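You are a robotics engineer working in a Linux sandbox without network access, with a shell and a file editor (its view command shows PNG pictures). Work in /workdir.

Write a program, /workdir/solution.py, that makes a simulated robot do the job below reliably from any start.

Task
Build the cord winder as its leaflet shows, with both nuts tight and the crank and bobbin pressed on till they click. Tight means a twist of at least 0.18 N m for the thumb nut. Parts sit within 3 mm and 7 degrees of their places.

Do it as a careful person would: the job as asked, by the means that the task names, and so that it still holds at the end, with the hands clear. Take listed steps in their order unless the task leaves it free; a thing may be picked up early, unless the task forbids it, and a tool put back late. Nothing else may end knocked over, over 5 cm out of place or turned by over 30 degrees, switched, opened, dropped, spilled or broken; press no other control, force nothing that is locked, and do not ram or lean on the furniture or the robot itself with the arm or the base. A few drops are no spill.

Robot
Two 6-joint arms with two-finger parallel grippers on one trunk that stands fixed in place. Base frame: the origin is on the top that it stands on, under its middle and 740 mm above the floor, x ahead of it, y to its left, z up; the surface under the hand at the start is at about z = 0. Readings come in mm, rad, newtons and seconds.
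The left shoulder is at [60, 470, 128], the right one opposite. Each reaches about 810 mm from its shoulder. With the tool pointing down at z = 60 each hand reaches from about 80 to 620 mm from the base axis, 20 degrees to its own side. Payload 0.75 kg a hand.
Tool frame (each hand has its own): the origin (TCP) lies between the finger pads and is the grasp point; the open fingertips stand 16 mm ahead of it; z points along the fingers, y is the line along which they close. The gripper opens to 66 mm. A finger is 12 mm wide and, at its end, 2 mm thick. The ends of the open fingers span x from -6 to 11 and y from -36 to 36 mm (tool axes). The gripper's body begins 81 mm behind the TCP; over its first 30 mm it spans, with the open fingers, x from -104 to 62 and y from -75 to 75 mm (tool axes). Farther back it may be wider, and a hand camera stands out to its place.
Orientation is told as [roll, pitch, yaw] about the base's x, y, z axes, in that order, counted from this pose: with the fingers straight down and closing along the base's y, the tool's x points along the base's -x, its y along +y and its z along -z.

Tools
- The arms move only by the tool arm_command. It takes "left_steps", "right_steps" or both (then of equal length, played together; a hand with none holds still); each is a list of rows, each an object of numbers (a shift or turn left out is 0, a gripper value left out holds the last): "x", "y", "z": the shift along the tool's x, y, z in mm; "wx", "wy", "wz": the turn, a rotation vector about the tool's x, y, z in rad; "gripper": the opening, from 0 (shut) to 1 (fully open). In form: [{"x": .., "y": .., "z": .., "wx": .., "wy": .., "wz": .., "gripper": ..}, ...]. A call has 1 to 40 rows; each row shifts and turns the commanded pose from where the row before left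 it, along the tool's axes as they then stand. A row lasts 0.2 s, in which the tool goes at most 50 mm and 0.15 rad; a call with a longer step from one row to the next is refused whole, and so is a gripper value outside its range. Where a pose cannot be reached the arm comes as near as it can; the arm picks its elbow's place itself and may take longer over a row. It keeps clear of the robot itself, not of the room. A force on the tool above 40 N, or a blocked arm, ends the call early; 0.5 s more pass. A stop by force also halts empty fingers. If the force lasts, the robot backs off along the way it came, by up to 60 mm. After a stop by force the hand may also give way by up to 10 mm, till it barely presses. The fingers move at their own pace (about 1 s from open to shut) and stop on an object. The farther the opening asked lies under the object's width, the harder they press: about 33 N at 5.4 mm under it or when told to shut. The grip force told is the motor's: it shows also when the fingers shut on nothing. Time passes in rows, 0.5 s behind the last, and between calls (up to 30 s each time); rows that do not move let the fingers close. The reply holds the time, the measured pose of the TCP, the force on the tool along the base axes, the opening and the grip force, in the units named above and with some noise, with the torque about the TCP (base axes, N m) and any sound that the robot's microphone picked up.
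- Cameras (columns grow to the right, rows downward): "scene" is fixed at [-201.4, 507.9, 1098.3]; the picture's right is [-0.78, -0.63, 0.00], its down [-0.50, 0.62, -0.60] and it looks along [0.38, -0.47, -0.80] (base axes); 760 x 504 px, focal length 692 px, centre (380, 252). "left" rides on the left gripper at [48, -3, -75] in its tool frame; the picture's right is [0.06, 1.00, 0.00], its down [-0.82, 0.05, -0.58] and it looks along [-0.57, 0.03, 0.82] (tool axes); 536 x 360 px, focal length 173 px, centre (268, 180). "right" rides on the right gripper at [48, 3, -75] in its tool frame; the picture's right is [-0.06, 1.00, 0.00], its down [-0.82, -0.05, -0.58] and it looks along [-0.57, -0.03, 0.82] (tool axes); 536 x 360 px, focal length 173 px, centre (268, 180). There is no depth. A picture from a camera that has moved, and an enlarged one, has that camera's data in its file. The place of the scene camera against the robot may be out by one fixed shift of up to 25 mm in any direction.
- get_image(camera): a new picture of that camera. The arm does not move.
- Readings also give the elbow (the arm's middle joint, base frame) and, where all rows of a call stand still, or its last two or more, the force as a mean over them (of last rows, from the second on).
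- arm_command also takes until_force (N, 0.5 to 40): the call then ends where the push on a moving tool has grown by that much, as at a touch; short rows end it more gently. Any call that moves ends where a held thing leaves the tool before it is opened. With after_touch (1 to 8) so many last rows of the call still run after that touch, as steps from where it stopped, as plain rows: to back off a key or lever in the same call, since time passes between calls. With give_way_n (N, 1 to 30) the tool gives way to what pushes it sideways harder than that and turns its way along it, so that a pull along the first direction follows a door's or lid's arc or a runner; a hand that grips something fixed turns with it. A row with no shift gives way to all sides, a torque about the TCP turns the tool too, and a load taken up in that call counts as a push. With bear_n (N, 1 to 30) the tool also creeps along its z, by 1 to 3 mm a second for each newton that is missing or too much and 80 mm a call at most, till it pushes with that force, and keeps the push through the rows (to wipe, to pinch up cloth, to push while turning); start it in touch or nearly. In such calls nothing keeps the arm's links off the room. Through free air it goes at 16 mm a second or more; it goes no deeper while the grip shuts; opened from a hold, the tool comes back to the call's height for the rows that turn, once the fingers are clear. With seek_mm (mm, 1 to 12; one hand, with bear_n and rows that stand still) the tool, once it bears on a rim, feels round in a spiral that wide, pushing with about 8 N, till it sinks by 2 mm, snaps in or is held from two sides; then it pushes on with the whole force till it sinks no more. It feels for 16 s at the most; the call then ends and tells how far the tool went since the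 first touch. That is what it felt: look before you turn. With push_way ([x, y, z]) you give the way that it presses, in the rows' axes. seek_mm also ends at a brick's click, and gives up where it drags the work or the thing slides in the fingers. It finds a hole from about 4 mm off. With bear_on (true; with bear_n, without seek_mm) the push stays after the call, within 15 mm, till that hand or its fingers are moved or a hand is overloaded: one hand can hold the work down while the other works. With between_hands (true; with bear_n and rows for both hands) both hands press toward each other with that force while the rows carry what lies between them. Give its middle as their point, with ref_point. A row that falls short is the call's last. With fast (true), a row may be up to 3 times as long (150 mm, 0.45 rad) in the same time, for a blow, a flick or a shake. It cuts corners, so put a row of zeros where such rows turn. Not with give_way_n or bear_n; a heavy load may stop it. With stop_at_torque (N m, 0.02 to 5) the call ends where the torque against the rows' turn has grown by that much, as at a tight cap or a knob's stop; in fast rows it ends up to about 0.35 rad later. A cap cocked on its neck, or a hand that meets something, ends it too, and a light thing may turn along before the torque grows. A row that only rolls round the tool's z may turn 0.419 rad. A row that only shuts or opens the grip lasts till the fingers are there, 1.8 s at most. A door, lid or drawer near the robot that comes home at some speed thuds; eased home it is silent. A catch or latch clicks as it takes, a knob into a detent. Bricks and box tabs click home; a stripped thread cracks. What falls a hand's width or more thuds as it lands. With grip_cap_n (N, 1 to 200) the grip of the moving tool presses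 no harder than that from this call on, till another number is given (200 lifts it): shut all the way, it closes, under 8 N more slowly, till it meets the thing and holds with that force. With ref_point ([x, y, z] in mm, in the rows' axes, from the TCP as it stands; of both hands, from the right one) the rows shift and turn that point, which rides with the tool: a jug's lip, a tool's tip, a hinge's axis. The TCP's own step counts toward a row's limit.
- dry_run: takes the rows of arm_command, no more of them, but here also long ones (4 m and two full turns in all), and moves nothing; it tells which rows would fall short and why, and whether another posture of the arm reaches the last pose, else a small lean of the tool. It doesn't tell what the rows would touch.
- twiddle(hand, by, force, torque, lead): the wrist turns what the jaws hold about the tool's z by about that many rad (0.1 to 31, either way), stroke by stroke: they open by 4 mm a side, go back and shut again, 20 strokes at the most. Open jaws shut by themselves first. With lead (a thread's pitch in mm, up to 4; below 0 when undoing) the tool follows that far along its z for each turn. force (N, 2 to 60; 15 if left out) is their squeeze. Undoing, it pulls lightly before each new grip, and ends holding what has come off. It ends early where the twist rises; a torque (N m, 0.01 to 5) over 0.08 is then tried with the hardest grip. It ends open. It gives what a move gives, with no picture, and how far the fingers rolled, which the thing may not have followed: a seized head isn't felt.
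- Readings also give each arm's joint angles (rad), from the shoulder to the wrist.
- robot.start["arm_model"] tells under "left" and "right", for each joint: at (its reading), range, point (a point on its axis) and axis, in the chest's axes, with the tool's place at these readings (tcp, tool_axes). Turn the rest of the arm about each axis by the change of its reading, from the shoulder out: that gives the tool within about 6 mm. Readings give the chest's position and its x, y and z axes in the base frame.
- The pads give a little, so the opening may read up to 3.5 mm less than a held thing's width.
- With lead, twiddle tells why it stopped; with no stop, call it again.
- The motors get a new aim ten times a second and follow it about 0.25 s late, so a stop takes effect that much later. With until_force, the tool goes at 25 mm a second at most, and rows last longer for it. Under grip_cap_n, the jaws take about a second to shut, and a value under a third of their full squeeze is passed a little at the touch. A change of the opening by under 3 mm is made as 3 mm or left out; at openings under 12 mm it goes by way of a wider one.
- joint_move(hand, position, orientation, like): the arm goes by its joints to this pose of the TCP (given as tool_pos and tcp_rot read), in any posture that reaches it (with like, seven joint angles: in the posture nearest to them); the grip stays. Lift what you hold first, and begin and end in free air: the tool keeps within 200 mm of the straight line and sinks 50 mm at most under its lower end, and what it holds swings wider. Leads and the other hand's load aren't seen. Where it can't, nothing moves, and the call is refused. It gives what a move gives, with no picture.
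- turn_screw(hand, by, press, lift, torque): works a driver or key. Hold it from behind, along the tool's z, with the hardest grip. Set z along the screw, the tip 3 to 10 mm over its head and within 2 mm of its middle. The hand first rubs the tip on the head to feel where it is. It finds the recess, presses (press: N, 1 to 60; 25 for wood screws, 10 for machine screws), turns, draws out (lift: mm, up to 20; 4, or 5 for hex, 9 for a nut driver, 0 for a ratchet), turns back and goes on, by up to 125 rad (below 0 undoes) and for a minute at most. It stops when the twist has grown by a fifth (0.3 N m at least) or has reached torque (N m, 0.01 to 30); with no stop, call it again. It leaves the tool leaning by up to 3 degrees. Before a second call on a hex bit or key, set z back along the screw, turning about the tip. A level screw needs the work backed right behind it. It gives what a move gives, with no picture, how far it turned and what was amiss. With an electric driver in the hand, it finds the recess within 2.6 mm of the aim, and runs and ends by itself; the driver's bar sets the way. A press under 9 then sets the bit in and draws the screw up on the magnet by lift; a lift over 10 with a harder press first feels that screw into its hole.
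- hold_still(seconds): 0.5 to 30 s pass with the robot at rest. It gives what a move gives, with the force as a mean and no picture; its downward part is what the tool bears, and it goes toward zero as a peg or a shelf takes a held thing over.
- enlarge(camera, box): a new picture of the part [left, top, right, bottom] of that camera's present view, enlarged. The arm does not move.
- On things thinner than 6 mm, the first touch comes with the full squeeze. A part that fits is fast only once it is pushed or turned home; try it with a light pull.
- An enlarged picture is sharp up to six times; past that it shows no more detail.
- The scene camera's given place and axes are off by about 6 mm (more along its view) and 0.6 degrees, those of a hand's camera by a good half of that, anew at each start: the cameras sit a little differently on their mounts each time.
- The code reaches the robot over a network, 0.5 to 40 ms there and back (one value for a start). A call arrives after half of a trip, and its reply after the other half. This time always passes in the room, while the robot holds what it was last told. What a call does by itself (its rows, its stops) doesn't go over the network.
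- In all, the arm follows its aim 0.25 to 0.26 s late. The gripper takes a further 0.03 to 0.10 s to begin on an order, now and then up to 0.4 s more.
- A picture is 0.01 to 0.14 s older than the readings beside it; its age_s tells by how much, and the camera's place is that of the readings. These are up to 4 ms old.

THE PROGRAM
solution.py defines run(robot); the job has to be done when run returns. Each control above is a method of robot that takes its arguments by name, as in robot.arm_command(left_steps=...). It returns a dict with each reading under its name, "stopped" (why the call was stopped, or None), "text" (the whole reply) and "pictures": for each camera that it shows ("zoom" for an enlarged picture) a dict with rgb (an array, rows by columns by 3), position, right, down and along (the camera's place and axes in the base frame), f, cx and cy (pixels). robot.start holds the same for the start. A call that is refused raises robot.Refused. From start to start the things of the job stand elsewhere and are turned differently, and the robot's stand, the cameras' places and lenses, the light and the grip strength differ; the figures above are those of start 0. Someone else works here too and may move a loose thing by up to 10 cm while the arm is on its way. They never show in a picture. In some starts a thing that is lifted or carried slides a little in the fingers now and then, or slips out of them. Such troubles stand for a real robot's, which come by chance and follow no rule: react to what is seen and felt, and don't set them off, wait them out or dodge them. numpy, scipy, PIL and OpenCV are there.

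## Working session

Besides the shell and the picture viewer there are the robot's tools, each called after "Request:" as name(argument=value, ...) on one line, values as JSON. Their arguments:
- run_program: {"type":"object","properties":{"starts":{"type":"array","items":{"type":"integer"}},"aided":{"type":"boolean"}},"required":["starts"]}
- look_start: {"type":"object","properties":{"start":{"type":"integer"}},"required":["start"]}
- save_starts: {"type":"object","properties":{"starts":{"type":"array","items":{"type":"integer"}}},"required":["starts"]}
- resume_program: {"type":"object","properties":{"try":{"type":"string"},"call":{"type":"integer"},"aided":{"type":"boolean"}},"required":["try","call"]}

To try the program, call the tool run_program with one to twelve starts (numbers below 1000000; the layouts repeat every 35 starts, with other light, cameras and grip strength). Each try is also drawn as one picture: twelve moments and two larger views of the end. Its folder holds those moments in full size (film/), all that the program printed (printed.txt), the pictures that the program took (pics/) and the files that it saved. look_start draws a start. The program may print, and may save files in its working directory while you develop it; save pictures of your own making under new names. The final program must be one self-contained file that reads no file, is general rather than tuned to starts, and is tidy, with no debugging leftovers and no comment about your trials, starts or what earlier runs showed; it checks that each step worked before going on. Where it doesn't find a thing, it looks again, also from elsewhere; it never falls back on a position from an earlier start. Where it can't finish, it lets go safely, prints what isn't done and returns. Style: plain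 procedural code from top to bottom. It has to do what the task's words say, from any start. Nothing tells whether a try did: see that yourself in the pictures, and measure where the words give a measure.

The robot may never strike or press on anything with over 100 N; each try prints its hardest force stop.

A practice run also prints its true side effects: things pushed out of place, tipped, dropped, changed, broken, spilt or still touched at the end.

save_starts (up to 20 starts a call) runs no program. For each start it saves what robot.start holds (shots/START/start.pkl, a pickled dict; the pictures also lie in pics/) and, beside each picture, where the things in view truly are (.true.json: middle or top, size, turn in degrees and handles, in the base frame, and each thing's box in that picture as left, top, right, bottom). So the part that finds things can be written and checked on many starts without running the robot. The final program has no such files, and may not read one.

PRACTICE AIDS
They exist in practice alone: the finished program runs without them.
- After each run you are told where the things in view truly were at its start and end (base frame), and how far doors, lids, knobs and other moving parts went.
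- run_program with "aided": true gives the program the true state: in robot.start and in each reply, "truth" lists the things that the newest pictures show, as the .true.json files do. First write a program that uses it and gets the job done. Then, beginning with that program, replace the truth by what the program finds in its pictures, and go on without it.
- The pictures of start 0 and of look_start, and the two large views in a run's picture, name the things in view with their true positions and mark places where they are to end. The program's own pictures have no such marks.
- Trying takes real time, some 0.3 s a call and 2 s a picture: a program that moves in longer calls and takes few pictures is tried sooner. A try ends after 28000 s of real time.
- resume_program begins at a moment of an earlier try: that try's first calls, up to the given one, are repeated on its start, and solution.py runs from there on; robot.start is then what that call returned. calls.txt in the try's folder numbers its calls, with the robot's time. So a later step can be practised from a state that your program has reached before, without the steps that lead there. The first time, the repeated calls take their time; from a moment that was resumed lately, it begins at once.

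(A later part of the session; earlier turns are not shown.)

Request:
run_program(starts=[8,9,10,11,12,13])

```text
start 8: the program ran to its end; ended at 1928 s after 1457 calls; force stops 0; side effects: none; picture: runs/034_start8/film.png
truly, at the start (base frame, mm): winder base middle [308.0, -103.0, 33.0], turned -90.0 degrees; white bush middle [186.0, -32.0, 4.0], turned 141.0 degrees; white bush middle [458.0, -267.0, 4.0], turned 146.0 degrees; white bush middle [126.0, -87.0, 4.0], turned -136.0 degrees; large gear middle [87.0, 106.0, 27.0], turned 140.0 degrees; medium gear middle [388.0, 248.0, 9.0], turned 122.0 degrees; small gear middle [368.0, 78.0, 28.0], turned 23.0 degrees; black pillar middle [174.0, -143.0, 13.0], turned 156.0 degrees; black pillar middle [141.0, -283.0, 13.0], turned -9.0 degrees; gear cover middle [437.0, -105.0, 15.0], turned -86.0 degrees; cord spool middle [341.0, -329.0, 25.0], turned 141.0 degrees; cord guide middle [184.0, 58.0, 28.0], turned -175.0 degrees; thumb nut middle [114.0, -346.0, 7.0], turned 32.0 degrees; thumb nut middle [203.0, -340.0, 7.0], turned 106.0 degrees; crank middle [205.0, 158.0, 10.0], turned 118.0 degrees; empty bobbin middle [321.0, -430.0, 15.0], turned 117.0 degrees
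truly, at the end (base frame, mm): winder base middle [305.0, -102.0, 33.0], turned -90.0 degrees; large gear middle [305.0, -39.0, 55.0], turned -61.0 degrees; medium gear middle [305.0, -96.0, 37.0], turned -35.0 degrees; small gear middle [304.0, -133.0, 56.0], turned 81.0 degrees; black pillar middle [304.0, -174.0, 33.0], turned 70.0 degrees; black pillar middle [305.0, 16.0, 33.0], turned 171.0 degrees; gear cover middle [304.0, -79.0, 49.0], turned -90.0 degrees; cord spool middle [339.0, -212.0, 45.0], turned 52.0 degrees; cord guide middle [266.0, -211.0, 48.0], turned 90.0 degrees; thumb nut middle [304.0, -174.0, 58.0], turned -150.0 degrees; thumb nut middle [305.0, 16.0, 58.0], turned -84.0 degrees; crank middle [305.0, -57.0, 88.0], turned -90.0 degrees; empty bobbin middle [304.0, -133.0, 70.0], turned 28.0 degrees; pink peg bar middle [286.0, 374.0, 13.0], turned -92.0 degrees; yellow peg bar middle [336.0, 378.0, 13.0], turned 91.0 degrees; teal peg bar middle [186.0, 374.0, 13.0], turned -89.0 degrees
The cord winder is built.

start 9: the program ran to its end; ended at 1770 s after 1300 calls; force stops 0; side effects: none; picture: runs/034_start9/film.png
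truly, at the start (base frame, mm): winder base middle [288.0, -139.0, 33.0], turned -85.0 degrees; white bush middle [121.0, -183.0, 4.0], turned -44.0 degrees; white bush middle [484.0, -395.0, 4.0], turned 2.0 degrees; white bush middle [140.0, -126.0, 4.0], turned -99.0 degrees; large gear middle [420.0, 200.0, 27.0], turned 91.0 degrees; medium gear middle [141.0, 31.0, 9.0], turned 121.0 degrees; small gear middle [449.0, 36.0, 28.0], turned 91.0 degrees; black pillar middle [423.0, -248.0, 13.0], turned 9.0 degrees; black pillar middle [227.0, -355.0, 13.0], turned -107.0 degrees; gear cover middle [429.0, -109.0, 15.0], turned -82.0 degrees; cord spool middle [288.0, -366.0, 25.0], turned -130.0 degrees; cord guide middle [411.0, 124.0, 28.0], turned 75.0 degrees; thumb nut middle [150.0, -239.0, 7.0], turned -154.0 degrees; thumb nut middle [368.0, -352.0, 7.0], turned 106.0 degrees; crank middle [335.0, 67.0, 10.0], turned -173.0 degrees; empty bobbin middle [145.0, -340.0, 15.0], turned -95.0 degrees
truly, at the end (base frame, mm): winder base middle [285.0, -139.0, 33.0], turned -85.0 degrees; large gear middle [280.0, -76.0, 55.0], turned 34.0 degrees; medium gear middle [285.0, -134.0, 37.0], turned -135.0 degrees; small gear middle [287.0, -170.0, 56.0], turned -50.0 degrees; black pillar middle [291.0, -211.0, 33.0], turned -75.0 degrees; black pillar middle [276.0, -21.0, 33.0], turned -155.0 degrees; gear cover middle [283.0, -116.0, 49.0], turned -86.0 degrees; cord spool middle [328.0, -246.0, 45.0], turned 145.0 degrees; cord guide middle [256.0, -252.0, 48.0], turned 95.0 degrees; thumb nut middle [291.0, -211.0, 58.0], turned 100.0 degrees; thumb nut middle [275.0, -22.0, 58.0], turned 0.0 degrees; crank middle [281.0, -94.0, 88.0], turned -86.0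 degrees; empty bobbin middle [287.0, -170.0, 70.0], turned 77.0 degrees; pink peg bar middle [286.0, 324.0, 13.0], turned -92.0 degrees; pink peg bar middle [236.0, 328.0, 13.0], turned -87.0 degrees; yellow peg bar middle [336.0, 328.0, 13.0], turned 91.0 degrees
The cord winder is built.

start 10: the program ran to its end; ended at 2847 s after 1949 calls; force stops 1, the hardest at 40 N; side effects: none; picture: runs/034_start10/film.png
truly, at the start (base frame, mm): winder base middle [340.0, -159.0, 33.0], turned -92.0 degrees; white bush middle [274.0, -391.0, 4.0], turned -97.0 degrees; white bush middle [139.0, -109.0, 4.0], turned 70.0 degrees; white bush middle [230.0, -257.0, 4.0], turned 69.0 degrees; large gear middle [146.0, -30.0, 27.0], turned 5.0 degrees; medium gear middle [329.0, 152.0, 9.0], turned -2.0 degrees; small gear middle [260.0, 134.0, 28.0], turned 51.0 degrees; black pillar middle [473.0, -237.0, 13.0], turned 154.0 degrees; black pillar middle [202.0, -140.0, 13.0], turned 131.0 degrees; gear cover middle [456.0, -88.0, 15.0], turned -91.0 degrees; cord spool middle [532.0, -381.0, 25.0], turned -9.0 degrees; cord guide middle [322.0, 231.0, 28.0], turned -173.0 degrees; thumb nut middle [306.0, -335.0, 7.0], turned 28.0 degrees; thumb nut middle [122.0, -349.0, 7.0], turned 118.0 degrees; crank middle [119.0, 109.0, 10.0], turned -137.0 degrees; empty bobbin middle [382.0, -371.0, 15.0], turned 40.0 degrees
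truly, at the end (base frame, mm): winder base middle [338.0, -158.0, 33.0], turned -92.0 degrees; large gear middle [340.0, -96.0, 55.0], turned -3.0 degrees; medium gear middle [338.0, -153.0, 37.0], turned 63.0 degrees; small gear middle [337.0, -190.0, 56.0], turned 49.0 degrees; black pillar middle [336.0, -230.0, 33.0], turned 67.0 degrees; black pillar middle [342.0, -40.0, 33.0], turned 47.0 degrees; gear cover middle [339.0, -135.0, 49.0], turned -92.0 degrees; cord spool middle [532.0, -381.0, 25.0], turned -9.0 degrees; cord guide middle [322.0, 231.0, 28.0], turned -173.0 degrees; thumb nut middle [342.0, -40.0, 58.0], turned -66.0 degrees; thumb nut middle [306.0, -636.0, 7.0], turned 106.0 degrees; crank middle [119.0, 109.0, 10.0], turned -137.0 degrees; empty bobbin middle [382.0, -371.0, 15.0], turned 40.0 degrees; pink peg bar middle [286.0, 328.0, 13.0], turned -87.0 degrees; pink peg bar middle [336.0, 324.0, 13.0], turned -92.0 degrees; yellow peg bar middle [386.0, 328.0, 13.0], turned 91.0 degrees
bush for the large gear: the bush is not between the fingers
second thumb nut: the right arm was stopped in row 11 (right hand): the arm was blocked (hand on something outside); the commanded pose is now the measured one
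second thumb nut: the right arm was stopped in row 15 (right hand): the force on the tool passed its limit at 40 N (the readings are from after the stop); the commanded pose is now the measured one
second thumb nut: no second thumb nut is found where a hand can get at it
second thumb nut: no second thumb nut is found where a hand can get at it
second thumb nut: no second thumb nut is found where a hand can get at it
second thumb nut: no second thumb nut is found where a hand can get at it
Not done: second thumb nut, bobbin, crank, cord guide, cord spool

start 11: the program ran to its end; ended at 3001 s after 2011 calls; force stops 0; side effects: none; picture: runs/034_start11/film.png
truly, at the start (base frame, mm): winder base middle [315.0, -128.0, 33.0], turned -89.0 degrees; white bush middle [357.0, -418.0, 4.0], turned -126.0 degrees; white bush middle [203.0, -255.0, 4.0], turned -76.0 degrees; white bush middle [438.0, 42.0, 4.0], turned 173.0 degrees; large gear middle [180.0, -103.0, 27.0], turned 174.0 degrees; medium gear middle [589.0, 148.0, 9.0], turned -134.0 degrees; small gear middle [209.0, 11.0, 28.0], turned 169.0 degrees; black pillar middle [468.0, -293.0, 13.0], turned 142.0 degrees; black pillar middle [412.0, -270.0, 13.0], turned -94.0 degrees; gear cover middle [444.0, -126.0, 15.0], turned -80.0 degrees; cord spool middle [243.0, -510.0, 25.0], turned -125.0 degrees; cord guide middle [439.0, 92.0, 28.0], turned 22.0 degrees; thumb nut middle [158.0, -335.0, 7.0], turned 125.0 degrees; thumb nut middle [264.0, -359.0, 7.0], turned -73.0 degrees; crank middle [319.0, 76.0, 10.0], turned -167.0 degrees; empty bobbin middle [419.0, -356.0, 15.0], turned 29.0 degrees
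truly, at the end (base frame, mm): winder base middle [312.0, -128.0, 33.0], turned -89.0 degrees; white bush middle [313.0, -160.0, 24.0], turned -86.0 degrees; large gear middle [311.0, -65.0, 55.0], turned -134.0 degrees; medium gear middle [313.0, -123.0, 37.0], turned -136.0 degrees; small gear middle [313.0, -160.0, 56.0], turned -134.0 degrees; black pillar middle [314.0, -200.0, 33.0], turned 53.0 degrees; black pillar middle [310.0, -10.0, 33.0], turned -166.0 degrees; gear cover middle [312.0, -105.0, 49.0], turned -89.0 degrees; cord spool middle [243.0, -510.0, 25.0], turned -125.0 degrees; cord guide middle [439.0, 92.0, 28.0], turned 22.0 degrees; thumb nut middle [310.0, -10.0, 58.0], turned 84.0 degrees; crank middle [319.0, 76.0, 10.0], turned -167.0 degrees; empty bobbin middle [419.0, -356.0, 15.0], turned 29.0 degrees; pink peg bar middle [286.0, 328.0, 13.0], turned -87.0 degrees; teal peg bar middle [236.0, 324.0, 13.0], turned -89.0 degrees; pink peg bar middle [336.0, 324.0, 13.0], turned -92.0 degrees
second thumb nut: the right arm was stopped in row 18 (right hand): the arm was blocked (hand on something outside); the commanded pose is now the measured one
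second thumb nut: no second thumb nut is found where a hand can get at it
second thumb nut: no second thumb nut is found where a hand can get at it
second thumb nut: no second thumb nut is found where a hand can get at it
second thumb nut: the second thumb nut is not where it was seen

start 12: the program ran to its end; ended at 442 s after 308 calls; force stops 0; side effects: cw gear large is still touched; picture: runs/034_start12/film.png
truly, at the start (base frame, mm): winder base middle [271.0, -130.0, 33.0], turned -90.0 degrees; white bush middle [367.0, -357.0, 4.0], turned 168.0 degrees; white bush middle [184.0, -151.0, 4.0], turned -90.0 degrees; white bush middle [375.0, -45.0, 4.0], turned -95.0 degrees; large gear middle [135.0, 130.0, 27.0], turned -174.0 degrees; medium gear middle [335.0, 90.0, 9.0], turned -145.0 degrees; small gear middle [459.0, 159.0, 28.0], turned -23.0 degrees; black pillar middle [120.0, -175.0, 13.0], turned 150.0 degrees; black pillar middle [165.0, -39.0, 13.0], turned 80.0 degrees; gear cover middle [439.0, -84.0, 15.0], turned -93.0 degrees; cord spool middle [256.0, -410.0, 25.0], turned 154.0 degrees; cord guide middle [310.0, 216.0, 28.0], turned -94.0 degrees; thumb nut middle [268.0, -515.0, 7.0], turned -115.0 degrees; thumb nut middle [226.0, -325.0, 7.0], turned -53.0 degrees; crank middle [101.0, 6.0, 10.0], turned -12.0 degrees; empty bobbin middle [133.0, -319.0, 15.0], turned 138.0 degrees
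truly, at the end (base frame, mm): winder base middle [271.0, -130.0, 33.0], turned -90.0 degrees; white bush middle [271.0, -161.0, 24.0], turned 92.0 degrees; white bush middle [271.0, -67.0, 24.0], turned 102.0 degrees; white bush middle [271.0, -125.0, 24.0], turned 70.0 degrees; large gear middle [132.0, 130.0, 102.0], turned -172.0 degrees; medium gear middle [335.0, 90.0, 9.0], turned -145.0 degrees; small gear middle [459.0, 159.0, 28.0], turned -23.0 degrees; black pillar middle [120.0, -175.0, 13.0], turned 150.0 degrees; black pillar middle [165.0, -39.0, 13.0], turned 80.0 degrees; cord spool middle [256.0, -410.0, 25.0], turned 154.0 degrees; cord guide middle [310.0, 216.0, 28.0], turned -94.0 degrees; thumb nut middle [268.0, -515.0, 7.0], turned -115.0 degrees; thumb nut middle [226.0, -325.0, 7.0], turned -53.0 degrees; crank middle [101.0, 6.0, 10.0], turned -12.0 degrees; empty bobbin middle [133.0, -319.0, 15.0], turned 138.0 degrees; teal peg bar middle [186.0, 324.0, 13.0], turned -89.0 degrees
large gear: the left arm has no way to a pose
large gear: the left arm has no way to a pose
large gear: the left arm has no way to a pose
large gear: the left arm has no way to a pose
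large gear: the left arm has no way to a pose
large gear: the left arm has no way to a pose
Not done: large gear, medium gear, small gear, first pillar, second pillar, cover, first thumb nut, second thumb nut, bobbin, crank, cord guide, cord spool

start 13: the program ran to its end; ended at 1933 s after 1411 calls; force stops 0; side effects: none; picture: runs/034_start13/film.png
truly, at the start (base frame, mm): winder base middle [307.0, -159.0, 33.0], turned -87.0 degrees; white bush middle [211.0, 21.0, 4.0], turned -106.0 degrees; white bush middle [493.0, -449.0, 4.0], turned -10.0 degrees; white bush middle [260.0, -401.0, 4.0], turned 58.0 degrees; large gear middle [175.0, 149.0, 27.0], turned -151.0 degrees; medium gear middle [413.0, 60.0, 9.0], turned 153.0 degrees; small gear middle [374.0, 148.0, 28.0], turned 153.0 degrees; black pillar middle [436.0, -420.0, 13.0], turned -20.0 degrees; black pillar middle [497.0, -357.0, 13.0], turned -175.0 degrees; gear cover middle [467.0, -110.0, 15.0], turned -93.0 degrees; cord spool middle [197.0, -471.0, 25.0], turned 174.0 degrees; cord guide middle [503.0, 164.0, 28.0], turned 86.0 degrees; thumb nut middle [372.0, -486.0, 7.0], turned -72.0 degrees; thumb nut middle [381.0, -418.0, 7.0], turned 109.0 degrees; crank middle [290.0, 122.0, 10.0], turned 98.0 degrees; empty bobbin middle [432.0, -262.0, 15.0], turned -155.0 degrees
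truly, at the end (base frame, mm): winder base middle [303.0, -156.0, 33.0], turned -88.0 degrees; white bush middle [301.0, -93.0, 24.0], turned 77.0 degrees; large gear middle [301.0, -93.0, 55.0], turned -58.0 degrees; medium gear middle [303.0, -150.0, 37.0], turned -166.0 degrees; small gear middle [304.0, -187.0, 56.0], turned -124.0 degrees; black pillar middle [299.0, -38.0, 33.0], turned 57.0 degrees; gear cover middle [303.0, -133.0, 49.0], turned -88.0 degrees; cord spool middle [341.0, -265.0, 45.0], turned 128.0 degrees; cord guide middle [269.0, -267.0, 48.0], turned -88.0 degrees; thumb nut middle [306.0, -228.0, 58.0], turned 175.0 degrees; thumb nut middle [299.0, -38.0, 58.0], turned 89.0 degrees; crank middle [302.0, -111.0, 88.0], turned -87.0 degrees; empty bobbin middle [304.0, -187.0, 70.0], turned 124.0 degrees; pink peg bar middle [286.0, 328.0, 13.0], turned -87.0 degrees; teal peg bar middle [236.0, 324.0, 13.0], turned -89.0 degrees; pink peg bar middle [336.0, 324.0, 13.0], turned -92.0 degrees
The cord winder is built.
```

```bash
cd /workdir && ls && wc -l src/*.py && python3 digest.py 034 10 11 12 | cut -c1-220 | head -150
```

```text
__pycache__
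boardp.pkl
boardp2.pkl
boardposes.pkl
build.sh
cal_11.pkl
cal_14.pkl
cal_15.pkl
cal_6.pkl
calposes.pkl
col.py
dev_geo.py
dev_hooks.py
dev_ref.py
dev_which.py
digest.py
dv.py
e1.py
ed.py
exp.py
explib.py
full.py
lib.py
o1.txt
o2.txt
off.py
pics
res.sh
res_4_left.pkl
res_4_right.pkl
res_9_left.pkl
res_9_right.pkl
runs
sheet.sh
shots
solution.py
src
start0
t1.py
t10.py
t11.py
t12.py
t13.py
t14.py
t15.py
t16.py
t17.py
t18.py
t19.py
t2.py
t20.py
t21.py
t22.py
t23.py
t24.py
t25.py
t26.py
t27.py
t28.py
t29.py
t3.py
t4.py
t5.py
t6.py
t7.py
t8.py
t9.py
util.py
  107 src/10_geometry.py
  117 src/20_models.py
  289 src/30_arms.py
  283 src/40_pictures.py
  107 src/45_travel.py
  138 src/50_calibration.py
  199 src/55_finding.py
  160 src/60_planning.py
  153 src/70_handling.py
  248 src/80_building.py
   81 src/90_main.py
 1882 total
== runs/034_start10
cal [0.5 0.4 0.2 0.8 0.4 0.6 0.3 0.4 0.5 0.3 0.3 0.2] mounts 0.86 0.85
 b:R [151/205 grip the bush is not between the fingers] R b:R b:R11 largea:Rx2 medgea:L>(slid -0 0 -4 0 0 -4)R smagea:R29(slid 1 2 -1 2 -0 6) firpil:R secpil:R11 cov:Rx2 firthu:R(0.29) | R29>R {988/1275 stopped in row 11
== runs/034_start11
cal [0.3 0.5 1.5 0.2 0.7 0.4 0.4 0.2 0.3 0.5 0.4 0.3] mounts 0.85 0.84
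 b:Rx2 b:R b:L11>R largea:R medgea:L29 smagea:R firpil:R secpil:R cov:R(pin0.41)(pin0.36)x4 firthu:R(0.28) | R29>R {938/1209 stopped in row 18 (right hand): the arm was blocked (hand on}  [938/1209 drive the right arm wa
== runs/034_start12
cal [0.3 0.4 0.5 1.7 0.6 0.3 0.5 0.4 0.2 0.4 0.3 0.2] mounts 0.84 0.86
 b:R b:R b:R | L11 [295/425 travel the left arm has no way to a pose]  [298/430 travel the left arm has no way to a pose]  [300/432 travel the left arm has no way to a pose]  [302/434 travel the left arm has no way to a 
```

```bash
cd /workdir && cat src/10_geometry.py src/20_models.py src/30_arms.py
```

```text
"""Builds the cord winder of the leaflet with two arms and their hand cameras.

Everything is found by fitting outlines of simple solid models to pictures.
Lengths are in mm, angles in rad, and a pose is a 4 x 4 matrix.
"""
from contextlib import suppress

import cv2
import numpy as np
from scipy.optimize import least_squares
from scipy.spatial import ConvexHull, cKDTree
from scipy.spatial.transform import Rotation

inv, norm, PI = np.linalg.inv, np.linalg.norm, np.pi


# ---------------------------------------------------------------- geometry

def turn(vector):
    return cv2.Rodrigues(np.array(vector, float))[0]


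def placed(rotation, position):
    result = np.eye(4)
    result[:3, :3], result[:3, 3] = rotation, position
    return result


def pose(x=0.0, y=0.0, z=0.0, rx=0.0, ry=0.0, rz=0.0):
    """A shift and a rotation vector as a pose."""
    return placed(turn([rx, ry, rz]), (x, y, z))


def numbers(frame):
    """The shift and the rotation vector of a pose."""
    return np.r_[frame[:3, 3], Rotation.from_matrix(frame[:3, :3]).as_rotvec()]


def moved(frame, points):
    return np.asarray(points, float) @ frame[:3, :3].T + frame[:3, 3]


def gap(a, b):
    """The shift and turn from pose a to pose b, along the base axes."""
    return numbers(placed(b[:3, :3] @ a[:3, :3].T, b[:3, 3] - a[:3, 3]))


def wrapped(angle, period=2 * PI):
    return (angle + period / 2) % period - period / 2


def heading(frame):
    return np.arctan2(frame[1, 0], frame[0, 0])


def tilt(frame):
    return np.arccos(np.clip(frame[2, 2], -1, 1))


def raised(frame, height):
    return pose(z=height) @ frame


def level(frame):
    """The pose under this one that lies flat on the table."""
    return pose(frame[0, 3], frame[1, 3], rz=heading(frame))


def solid(points, paint):
    """The convex hull of some points, with its colour."""
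    points = np.array(points, float)
    hull = ConvexHull(points)
    middle = points.mean(0)
    return dict(points=points, planes=np.unique(hull.equations.round(4), axis=0), paint=paint,
                middle=middle, size=norm(points - middle, axis=1).max())


def lathe(profile, paint, x=0.0, y=0.0, sides=40):
    """A round solid from (radius, height) pairs."""
    angles = np.arange(sides) * 2 * PI / sides
    return solid([(x + r * np.cos(a), y + r * np.sin(a), z) for r, z in profile for a in angles], paint)


def drum(radius, low, high, paint, bevel=0.0, x=0.0, y=0.0):
    return lathe([(radius - bevel, low), (radius, low + bevel), (radius, high - bevel), (radius - bevel, high)],
                 paint, x, y)


def block(xs, ys, zs, paint, rounding=0.0):
    quarter = np.linspace(0, PI / 2, 4 if rounding else 1)
    corner = np.array([(np.cos(a) * np.cos(b), np.sin(a) * np.cos(b), np.sin(b)) for a in quarter for b in quarter])
    return solid(np.vstack([(xs[i], ys[j], zs[k]) + rounding * (corner - 1) * (2 * np.array([i, j, k]) - 1)
                            for i, j, k in np.ndindex(2, 2, 2)]), paint)


def corners(solids):
    return np.vstack([piece['points'] for piece in solids])


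def clearance(points, obstacles):
    """About how far each point lies outside all the (solids, pose) obstacles."""
    least = np.full(len(points), np.inf)
    for solids, frame in obstacles:
        local = moved(inv(frame), points)
        for piece in solids:
            least = np.minimum(least, (local @ piece['planes'][:, :3].T + piece['planes'][:, 3]).max(1))
    return least


# ---------------------------------------------------------------- models

DOWN = pose(ry=PI)
FINGER_TIP = 16.0


def finger(side):
    wedge = [(x, side * y, z) for xs, ys, z in (((-1.3, 8.7), (0, 1.57), FINGER_TIP), ((-19.2, 18.8), (4.65, 24.2), -35))
             for x in xs for y in ys]
    root = [(x, side * y, z) for x, z in ((-19.5, -35), (19, -35), (26, -41), (29, -50), (27, -57), (20, -81),
                                          (-25, -81), (-27, -55)) for y in (4.7, 26)]
    return [solid(wedge, 'finger'), solid(root, 'finger'), block((-25, 29), sorted((side * 20, side * 62)), (-81, -46), 'finger')]


FINGERS = {side: finger(side) for side in (1, -1)}

BOARD_TOP = 20.0
# Each pin: x, y, radius and the height of its tip, in the frame of the board.
PINS = dict(stud_a=(-118, 0, 2.95, 63), stud_b=(72, 0, 2.95, 63), large=(-63, 0, 2.93, 43), medium=(-5.4, 0, 2.93, 55),
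            small=(31.2, 0, 2.93, 43), spool=(110, 34, 4.03, 66), guide=(110, -38, 2.98, 40))
SHAFTS = dict(large_shaft=(-63, 0, 4, 81), small_shaft=(31.2, 0, 4, 83))
SLAB = [block((-139.8, 139.8), (-61.86, 61.86), (2.2, BOARD_TOP), 'wood', 2.7)]
PALM = [block((-104, 64), (-75, 75), (-150, -81), 'finger'), block((25, 72), (-25, 25), (-110, -62), 'finger'),
        block((-55, 55), (-50, 50), (-240, -150), 'finger')]


def pin(x, y, radius, tip):
    return lathe([(radius, BOARD_TOP), (radius, tip - 2.7), (radius - 0.75, tip)], 'steel', x, y, 20)


def rims(height, *radii, x=0.0, y=0.0):
    """Level circles that show as edges but hide nothing."""
    return [drum(radius, height - 0.02, height, 'glass', x=x, y=y) for radius in radii]


BOARD = SLAB + [pin(*measures) for measures in PINS.values()]
COVER_HOLES = [rim for x, radius in ((-95, 3.5), (-40, 6.5), (17.6, 3.5), (54.2, 6.5), (95, 3.5))
               for height in (0, 6) for rim in rims(height, radius, x=x)]


def gear(teeth, flank, paint):
    """A toothed wheel with its hub; flank holds (radius, half width) pairs of a tooth, from its root out."""
    tooth = np.array([(r, side * w, z) for r, w in flank for side in (1, -1) for z in (0, 8)])
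    return ([solid(moved(pose(rz=2 * PI * k / teeth), tooth), paint) for k in range(teeth)]
            + [drum(flank[0][0] + 1, 0, 8, paint), drum(9, 7, 17, paint, 0.5)])


def shaft(shoulder, tip):
    return [lathe([(6, 16), (6, shoulder - 0.5), (5.5, shoulder)], 'steel', sides=24),
            lathe([(4, shoulder - 1), (4, tip - 1.7), (3.1, tip)], 'steel', sides=24)]


EYE = [solid([((5 + np.cos(b)) * np.cos(a), np.sin(b), 49.1 + (5 + np.cos(b)) * np.sin(a))
              for a in np.linspace(k, k + 1, 3) * PI / 6 for b in np.arange(8) * PI / 4], 'steel') for k in range(12)]

# Each kind of part, standing on its own origin with its bore along z:
#   paints: the colours that it is found by;  period: the turn about z after which it looks the same, 0 if round;
#   width, hold, bite: where the fingers close on it, and how far their tips reach past that height;
#   rolls: the turns about x at which it can also lie;  lying: the width, and x and z of the point to take it by then;
#   teeter: a tilt from which it surely drops back on its foot.
KINDS = dict(
    bush=dict(solids=[drum(9.03, 0, 8, 'flank', 0.5), drum(8.52, 7.9, 8, 'white'), drum(3.97, 8, 8.02, 'hole')],
              paints=['white'], period=0, width=18, hold=4.8, bite=3.5, teeter=0.4, rolls=[90], lying=(18, 0, 4)),
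    pillar=dict(solids=[drum(8, 0, 26, 'black', 0.45)] + rims(26, 4.03, 7.55),
                paints=['black'], period=0, width=16, hold=19, bite=7, teeter=0.17, rolls=[90], lying=(16, 0, 17)),
    large=dict(solids=gear(24, [(31.5, 2.87), (34.5, 2.34), (36.5, 1.85), (38.72, 0.78)], 'purple') + shaft(41.2, 53),
               paints=['purple'], period=2 * PI / 24, width=18, hold=13.5, bite=3.8, teeter=0.7, rolls=[128], lying=(12, 0, 28)),
    medium=dict(solids=gear(14, [(16.4, 2.13), (19.9, 2.21), (21.7, 1.79), (23.7, 0.8)], 'yellow') + rims(17, 3.97, 8.5),
                paints=['yellow'], period=2 * PI / 14, width=18, hold=13.5, bite=3.8, teeter=0.8, rolls=[90, 148, 180], lying=(46, 0, 4)),
    small=dict(solids=gear(10, [(10.4, 2.02), (14.06, 2.12), (15.8, 1.62), (17.7, 0.8)], 'teal') + shaft(26, 55),
               paints=['teal'], period=2 * PI / 10, width=18, hold=13.5, bite=3.8, teeter=0.25, rolls=[106], lying=(12, 0, 22)),
    cover=dict(solids=[block((-109, 109), (-20, 20), (0, 6), 'glass')] + COVER_HOLES,
               paints=[], period=2 * PI, width=40, hold=3, bite=7, teeter=0, rolls=[], lying=None),
    nut=dict(solids=[drum(12.85, 3.6, 13, 'brass', 0.6), drum(8, 0, 4.5, 'brass')] + rims(13, 4.03),
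             paints=['brass'], period=0, width=26, hold=8.5, bite=4.5, teeter=0.3, rolls=[90, 180], lying=(26, 0, 8.5)),
    bobbin=dict(solids=[drum(19, 0, 3, 'blue', 0.5), drum(19, 27, 30, 'blue', 0.5), drum(9, 1, 29, 'blue')] + rims(30, 4.92, 18.5),
                paints=['blue'], period=0, width=38, hold=28.5, bite=8, teeter=0.35, rolls=[90], lying=(38, 0, 28.5)),
    crank=dict(solids=[drum(11, 0, 13.6, 'red', 0.5), block((5, 47), (-6.85, 6.85), (0, 8.2), 'red', 1.2),
                       lathe([(2.7, 7.3), (8.05, 19.1), (8.5, 30.4), (6.2, 35.8)], 'pale', 38.1)],
               paints=['red', 'pale'], period=2 * PI, width=22, hold=7, bite=5, teeter=0.3, rolls=[90, -90], lying=(16.5, 38.1, 25)),
    guide=dict(solids=[lathe([(8.4, 0), (9, 0.6), (9, 30.1), (4, 36)], 'green'), drum(1, 35, 44, 'steel')] + EYE,
               paints=['green'], period=PI, width=18, hold=22, bite=7, teeter=0.12, rolls=[90], lying=(18, 0, 22)),
    spool=dict(solids=[drum(21, 0, 3.9, 'pale', 0.4), drum(21, 46.1, 50, 'pale', 0.4), drum(19, 3.9, 46.1, 'pink')] + rims(50, 5.15),
               paints=['pale', 'pink'], period=0, width=42, hold=48, bite=9, teeter=0.3, rolls=[90], lying=(38, 0, 30)))


def build_step(name, kind, onto, height, yaw=None):
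    """A part's seat in the frame of the board, its pin, and the heights between which its bores meet their pins."""
    step = dict(name=name, kind=kind, keyed=yaw is not None)
    if kind == 'cover':
        return dict(step, seat=pose(-23, 0, height), pin=None, entry=69.2, last=63, bores=[(-95, 0, 0), (95, 0, 0)])
    x, y, _, tip = measures = {**PINS, **SHAFTS}[onto]
    return dict(step, seat=pose(x, y, height, rz=yaw or 0), pin=measures, entry=tip, last=tip, bores=[(0, 0, 0)])


STEPS = [build_step(*row) for row in (
    ('bush for the large gear', 'bush', 'large', 20), ('bush for the medium gear', 'bush', 'medium', 20),
    ('bush for the small gear', 'bush', 'small', 20),
    ('large gear', 'large', 'large', 28), ('medium gear', 'medium', 'medium', 28), ('small gear', 'small', 'small', 28),
    ('first pillar', 'pillar', 'stud_a', 20), ('second pillar', 'pillar', 'stud_b', 20),
    ('cover', 'cover', None, 46, 0),
    ('first thumb nut', 'nut', 'stud_a', 52), ('second thumb nut', 'nut', 'stud_b', 52),
    ('bobbin', 'bobbin', 'small_shaft', 55), ('crank', 'crank', 'large_shaft', 69.6, 0),
    ('cord guide', 'guide', 'guide', 20, PI / 2), ('cord spool', 'spool', 'spool', 20))]


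def thing(part, within=np.eye(4)):
    """A part's solids and pose. A part is a dict with its kind and its pose in the base, the tool or the board."""
    return KINDS[part['kind']]['solids'], within @ part['pose']


def middle(part):
    """The middle of a part's box, in the base frame."""
    points = corners(KINDS[part['kind']]['solids'])
    return moved(part['pose'], (points.min(0) + points.max(0)) / 2)


# ---------------------------------------------------------------- arms

JOINTS = [0, 1, 3, 4, 5, 6]
# Half the dead band that friction gives each joint.
SLACK = np.array([0.0055, 0.016, 0.0095, 0.007, 0.008, 0.0065])
STIFFNESS = np.array([265e3, 265e3, 227e3, 37e3, 37e3, 10e3])
SWAY = np.array([0.014, -0.028, 0.017, 0.017, -0.017, 0.015])
FULL_OPENING = 66.0


def camera_pose(picture):
    u, _, v = np.linalg.svd(np.array([picture['right'], picture['down'], picture['along']], float).T)
    return placed(u @ v, picture['position'])


def read_tool(reply, hand):
    return placed(Rotation.from_euler('xyz', reply[hand + '_tcp_rot']).as_matrix() @ DOWN[:3, :3], reply[hand + '_tool_pos'])


def make_arm(robot, hand):
    """An arm's model and state. Its last joint is counted the way in which the tool turns about its own z."""
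    model = robot.start['arm_model'][hand]
    chest = np.array(robot.start['chest position'])
    axes = np.array(model['axis'])[JOINTS]
    u, _, v = np.linalg.svd(np.array(model['tool_axes']).T)
    signs = np.r_[np.ones(5), np.sign(axes[5] @ (u @ v)[:, 2])]
    mount = inv(read_tool(robot.start, hand)) @ camera_pose(robot.start['pictures'][hand])
    arm = dict(robot=robot, hand=hand, signs=signs, at=np.array(model['at'])[JOINTS] * signs,
               range=np.array(model['range'])[JOINTS], points=np.array(model['point'])[JOINTS] + chest,
               axes=axes * (signs / norm(axes, axis=1))[:, None], tool=placed(u @ v, model['tcp'] + chest),
               errors=np.zeros(11), mount=mount, f=robot.start['pictures'][hand]['f'], load=None, clicked=False)
    arm['shoulder'] = arm['points'][1]
    read(arm, robot.start)
    anchor(arm)
    return arm


def chain(arm, q):
    """The tool's pose as the robot reckons it, and the Jacobian there."""
    frame, points, axes = np.eye(4), [], []
    for point, axis, angle in zip(arm['points'], arm['axes'], q - arm['at']):
        points.append(moved(frame, point))
        axes.append(frame[:3, :3] @ axis)
        rotation = turn(axis * angle)
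        frame = frame @ placed(rotation, point - rotation @ point)
    frame = frame @ arm['tool']
    return frame, np.c_[np.cross(axes, frame[:3, 3] - points), axes].T


def true_chain(arm, q):
    """Like chain, with the joint offsets, the bending and the lean of the stand that were measured."""
    errors = arm['errors']
    levers = np.sin([q[1], q[1] + q[2], q[1] + q[2] + q[4]])
    bending = errors[6:9] * [0.6 * levers[0] + 0.4 * levers[1], levers[1] + 0.2 * levers[2], levers[2]]
    frame, jacobian = chain(arm, q + errors[:6] + [0, bending[0], bending[1], 0, bending[2], 0])
    return pose(rx=errors[9], ry=errors[10]) @ frame, jacobian


def tool_pose(arm):
    return true_chain(arm, arm['q'])[0]


def solve(arm, goal, q=None, model=true_chain):
    """Joint angles that put the tool at the goal, or None if there are none nearby."""
    if q is None:
        out = goal[:3, 3] - 200 * goal[:3, 2] - arm['shoulder']
        azimuth = np.arctan2(out[1], out[0])
        spread = np.arccos(min(norm(out) / 606, 0.98))
        upper = np.arctan2(norm(out[:2]), out[2]) - spread
        q = np.array([azimuth, upper, 2 * spread, 0, PI - upper - 2 * spread, 0])
        q[5] = numbers(inv(chain(arm, q)[0]) @ goal)[5]
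    for _ in range(15):
        frame, jacobian = model(arm, q)
        step = np.linalg.lstsq(jacobian, gap(frame, goal), rcond=None)[0]
        largest = abs(step).max()
        q = q + step * min(1, 0.5 / (largest + 1e-12))
        if largest < 2e-4:
            return q
    return None


def stretch(arm, goal):
    """How far the wrist is from the shoulder with the tool at the goal."""
    return norm(goal[:3, 3] - 200 * goal[:3, 2] - arm['shoulder'])


def elbow_room(arm, goal):
    """How much farther the elbow may swing out past the arm's base, where a wall may stand."""
    out = goal[:3, 3] - 200 * goal[:3, 2] - arm['shoulder']
    upper = np.arctan2(norm(out[:2]), out[2]) - np.arccos(min(norm(out) / 606, 1)) - 0.2
    return 72 - 300 * np.sin(upper) * out[1] / norm(out[:2]) * np.sign(arm['shoulder'][1])


def reachable(arm, goal):
    """Joint angles for the goal if it lies comfortably within the arm's reach, else None."""
    if stretch(arm, goal) > 582 or elbow_room(arm, goal) < 15:
        return None
    q = solve(arm, goal)
    if q is None:
        return None
    q[5] = wrapped(q[5])
    inside = (q > arm['range'][:, 0] + 0.03).all() and (q < arm['range'][:, 1] - 0.03).all()
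    return q if inside and q[4] > 0.3 and abs(q[3]) < 1.6 else None


def aim_for(arm, q):
    """The aim about which the joints hang at these angles, in the middle of their dead bands."""
    return q - (0, 0.014 + 0.011 * np.sin(q[1]), 0.008, 0, 0, 0) + arm['trim']


def retrim(arm, q, share):
    """Learns from how the joints have missed the angles that they were to come to rest at."""
    arm['trim'] = np.clip(arm['trim'] + share * (q - arm['q']), -0.04, 0.04)


def read(arm, reply):
    hand = arm['hand']
    q = np.array(reply[hand + '_joint angles'])[JOINTS] * arm['signs']
    finer = solve(arm, read_tool(reply, hand), q, chain)
    arm['q'] = q if finer is None else finer
    arm['opening'] = reply[hand + '_opening']
    arm['force'] = np.array(reply.get(hand + '_mean force', reply[hand + '_contact_force']))
    arm['clicked'] = arm['clicked'] or any(line.startswith('heard') and ('snap' in line or 'click' in line)
                                           for line in reply['text'].splitlines())
    arm['reply'] = reply


def anchor(arm):
    """Takes the arm to be at rest in the middle of its dead band, and counts the next moves from there."""
    arm['trim'] = np.zeros(6)
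    arm['aim'] = aim_for(arm, arm['q'])
    arm['told'] = chain(arm, arm['aim'])[0]


def send(arm, rows):
    """Plays some rows. Returns why they were stopped, if they were."""
    for first in range(0, len(rows), 40):
        read(arm, arm['robot'].arm_command(**{arm['hand'] + '_steps': rows[first:first + 40]}))
        if arm['reply']['stopped'] or 'out of reach' in arm['reply']['text']:
            anchor(arm)
            break
    return arm['reply']['stopped']


def roll(arm, angle):
    """Turns the wrist alone. Returns the twist about the upright that it then meets, in N m."""
    count = int(abs(angle) / 0.4) + 1
    each = round(angle / count, 4)
    arm['aim'] = arm['aim'] + np.eye(6)[5] * each * count
    arm['told'] = arm['told'] @ pose(rz=each * count)
    send(arm, [dict(wz=each)] * count)
    return arm['reply'][arm['hand'] + '_moment'][2]


def drive(arm, aims, opening=None):
    """Sends a row for each joint aim, or more where it is too far for one."""
    rows = []
    for aim in aims:
        step = numbers(inv(arm['told']) @ chain(arm, aim)[0])
        for part in np.linspace(arm['aim'], aim, int(max(norm(step[:3]) / 45, norm(step[3:]) / 0.135)) + 2)[1:]:
            step = numbers(inv(arm['told']) @ chain(arm, part)[0])
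            step = np.r_[step[:3].round(1), step[3:].round(4)]
            arm['told'] = arm['told'] @ pose(*step)
            rows.append(dict(zip(('x', 'y', 'z', 'wx', 'wy', 'wz'), step.tolist())))
        arm['aim'] = aim
    if opening is not None:
        rows[0]['gripper'] = float(np.clip(opening / FULL_OPENING, 0, 1))
    if send(arm, rows):
        raise RuntimeError('the %s arm was %s' % (arm['hand'], arm['reply']['stopped']))


def swaying(aim, sway=SWAY):
    """Aims that swing ever less about one aim, which leaves the joints in the middle of their dead bands."""
    return [aim + sway * (1 - i / 10) * (-1) ** (i // 2) for i in range(8)] + [aim]


def line(arm, start, end, via=None, pace=30.0):
    """Joint angles, a row apart, that take the tool from start to end: straight, or curved toward via."""
    a, b = (true_chain(arm, q)[0] for q in (start, end))
    via = (a[:3, 3] + b[:3, 3]) / 2 if via is None else via
    length = 2 * max(norm(via - a[:3, 3]), norm(via - b[:3, 3]))
    swing = sum(abs(numbers(inv(true_chain(arm, start + (end - start) * s)[0])
                            @ true_chain(arm, start + (end - start) * (s + 0.25))[0])[3:]) for s in np.arange(4) / 4)
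    count = int(max(length / pace, norm(swing) / 0.11)) + 2
    speeds = np.minimum(np.minimum(np.arange(count) + 1, count - np.arange(count)), 2)
    path = [start]
    for s in np.cumsum(speeds) / speeds.sum():
        goal = true_chain(arm, start + (end - start) * s)[0]
        goal[:3, 3] = (1 - s) ** 2 * a[:3, 3] + 2 * s * (1 - s) * via + s ** 2 * b[:3, 3]
        path.append(solve(arm, goal, path[-1]))
        if path[-1] is None:
            return None


def follow(arm, path, calm=True, opening=None):
    """Drives along a path, leading each joint by its dead band, and comes to rest at the end."""
    leads = 0.8 * SLACK * np.clip((path[1:] - path[:-1]) / 0.002, -1, 1)
    aims = [aim_for(arm, q) + lead for q, lead in zip(path[1:], leads)]
    rest = aim_for(arm, path[-1])
    drive(arm, aims + (swaying(rest) if calm else [aims[-1], rest]), opening)
    if calm:
        retrim(arm, path[-1], 0.5)


def slide(arm, goal, calm=False, opening=None, pace=12.0):
    """Moves the tool straight to a pose nearby."""
    end = None if goal is None else solve(arm, goal, arm['q'])
    path = None if end is None else line(arm, arm['q'], end, pace=pace)
    if path is None:
        raise RuntimeError('a pose is out of reach')
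    follow(arm, path, calm, opening)


def shoulder_step(arm, q, drop):
    """The change of the joints with which the shoulder alone lowers the tool by this much."""
    return np.eye(6)[1] * drop / -true_chain(arm, q)[1][2, 1]


def poise(arm, goal, height, within, probes):
    """Brings the tool to rest so far above the goal that the shoulder alone will lower it there.

    The other joints then stay in their dead bands, which makes the landing exact. It is judged at
    the probes, points in the frame of the tool.
    """
    end = solve(arm, goal, arm['q'])
    if end is None:
        raise RuntimeError('a pose is out of reach')
    above = end - shoulder_step(arm, end, height)
    for count in range(8):
        aim = aim_for(arm, above)
        drive(arm, swaying(aim - shoulder_step(arm, end, 3)) + [aim + 0.8 * SLACK * np.eye(6)[1]] * 2)
        drop = tool_pose(arm)[2, 3] - goal[2, 3]
        landing = true_chain(arm, arm['q'] + shoulder_step(arm, arm['q'], drop))[0]
        miss = norm((moved(landing, probes) - moved(goal, probes))[:, :2], axis=1).max()
        if miss < within * (1 + count / 6) and drop > 1.5:
            break
        retrim(arm, above, np.clip(miss / 4, 0.4, 0.8))
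    return miss


def springiness(arm):
    """How far the tool gives way upward for each newton."""
    return (true_chain(arm, arm['q'])[1][2] ** 2 / STIFFNESS).sum()


def dip(arm, height, force):
    """Goes on lowering the tool by the shoulder alone, to a height or till it presses with about this force.

    Returns how far above the height it stays.
    """
    spare = force * springiness(arm) + 1
    for _ in range(6):
        before = tool_pose(arm)[2, 3]
        stride = min(before - height, spare)
        if stride < 0.7:
            break
        step = shoulder_step(arm, arm['q'], stride)
        drive(arm, [arm['aim'] + step] * 2)
        spare -= stride - (before - tool_pose(arm)[2, 3])
    return tool_pose(arm)[2, 3] - height


def bear_down(arm, most):
    """Presses straight down, harder by steps, till something clicks or the force is reached; then eases off."""
    rest, step = arm['aim'], -3 * true_chain(arm, arm['q'])[1][2] / STIFFNESS
    for _ in range(int(most / 3) + 5):
        if arm['clicked'] or arm['force'][2] > most or norm(arm['force']) > most + 3:
            break
        drive(arm, [arm['aim'] + step] * 3)
    drive(arm, np.linspace(arm['aim'], rest, 4)[1:])


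def withdraw(arm, height):
    """Takes back a dip, and lifts the tool by the shoulder alone, so that it drags nothing aside."""
    aim = arm['aim'].copy()
    aim[1] = aim_for(arm, arm['q'])[1] - SLACK[1]
    drive(arm, [aim, aim - shoulder_step(arm, arm['q'], height)])


def set_fingers(arm, opening):
    drive(arm, [arm['aim']], opening)


def relax(arm):
    """Takes the strain off an arm that leans on something."""
    drive(arm, [aim_for(arm, arm['q'])] * 2)
```

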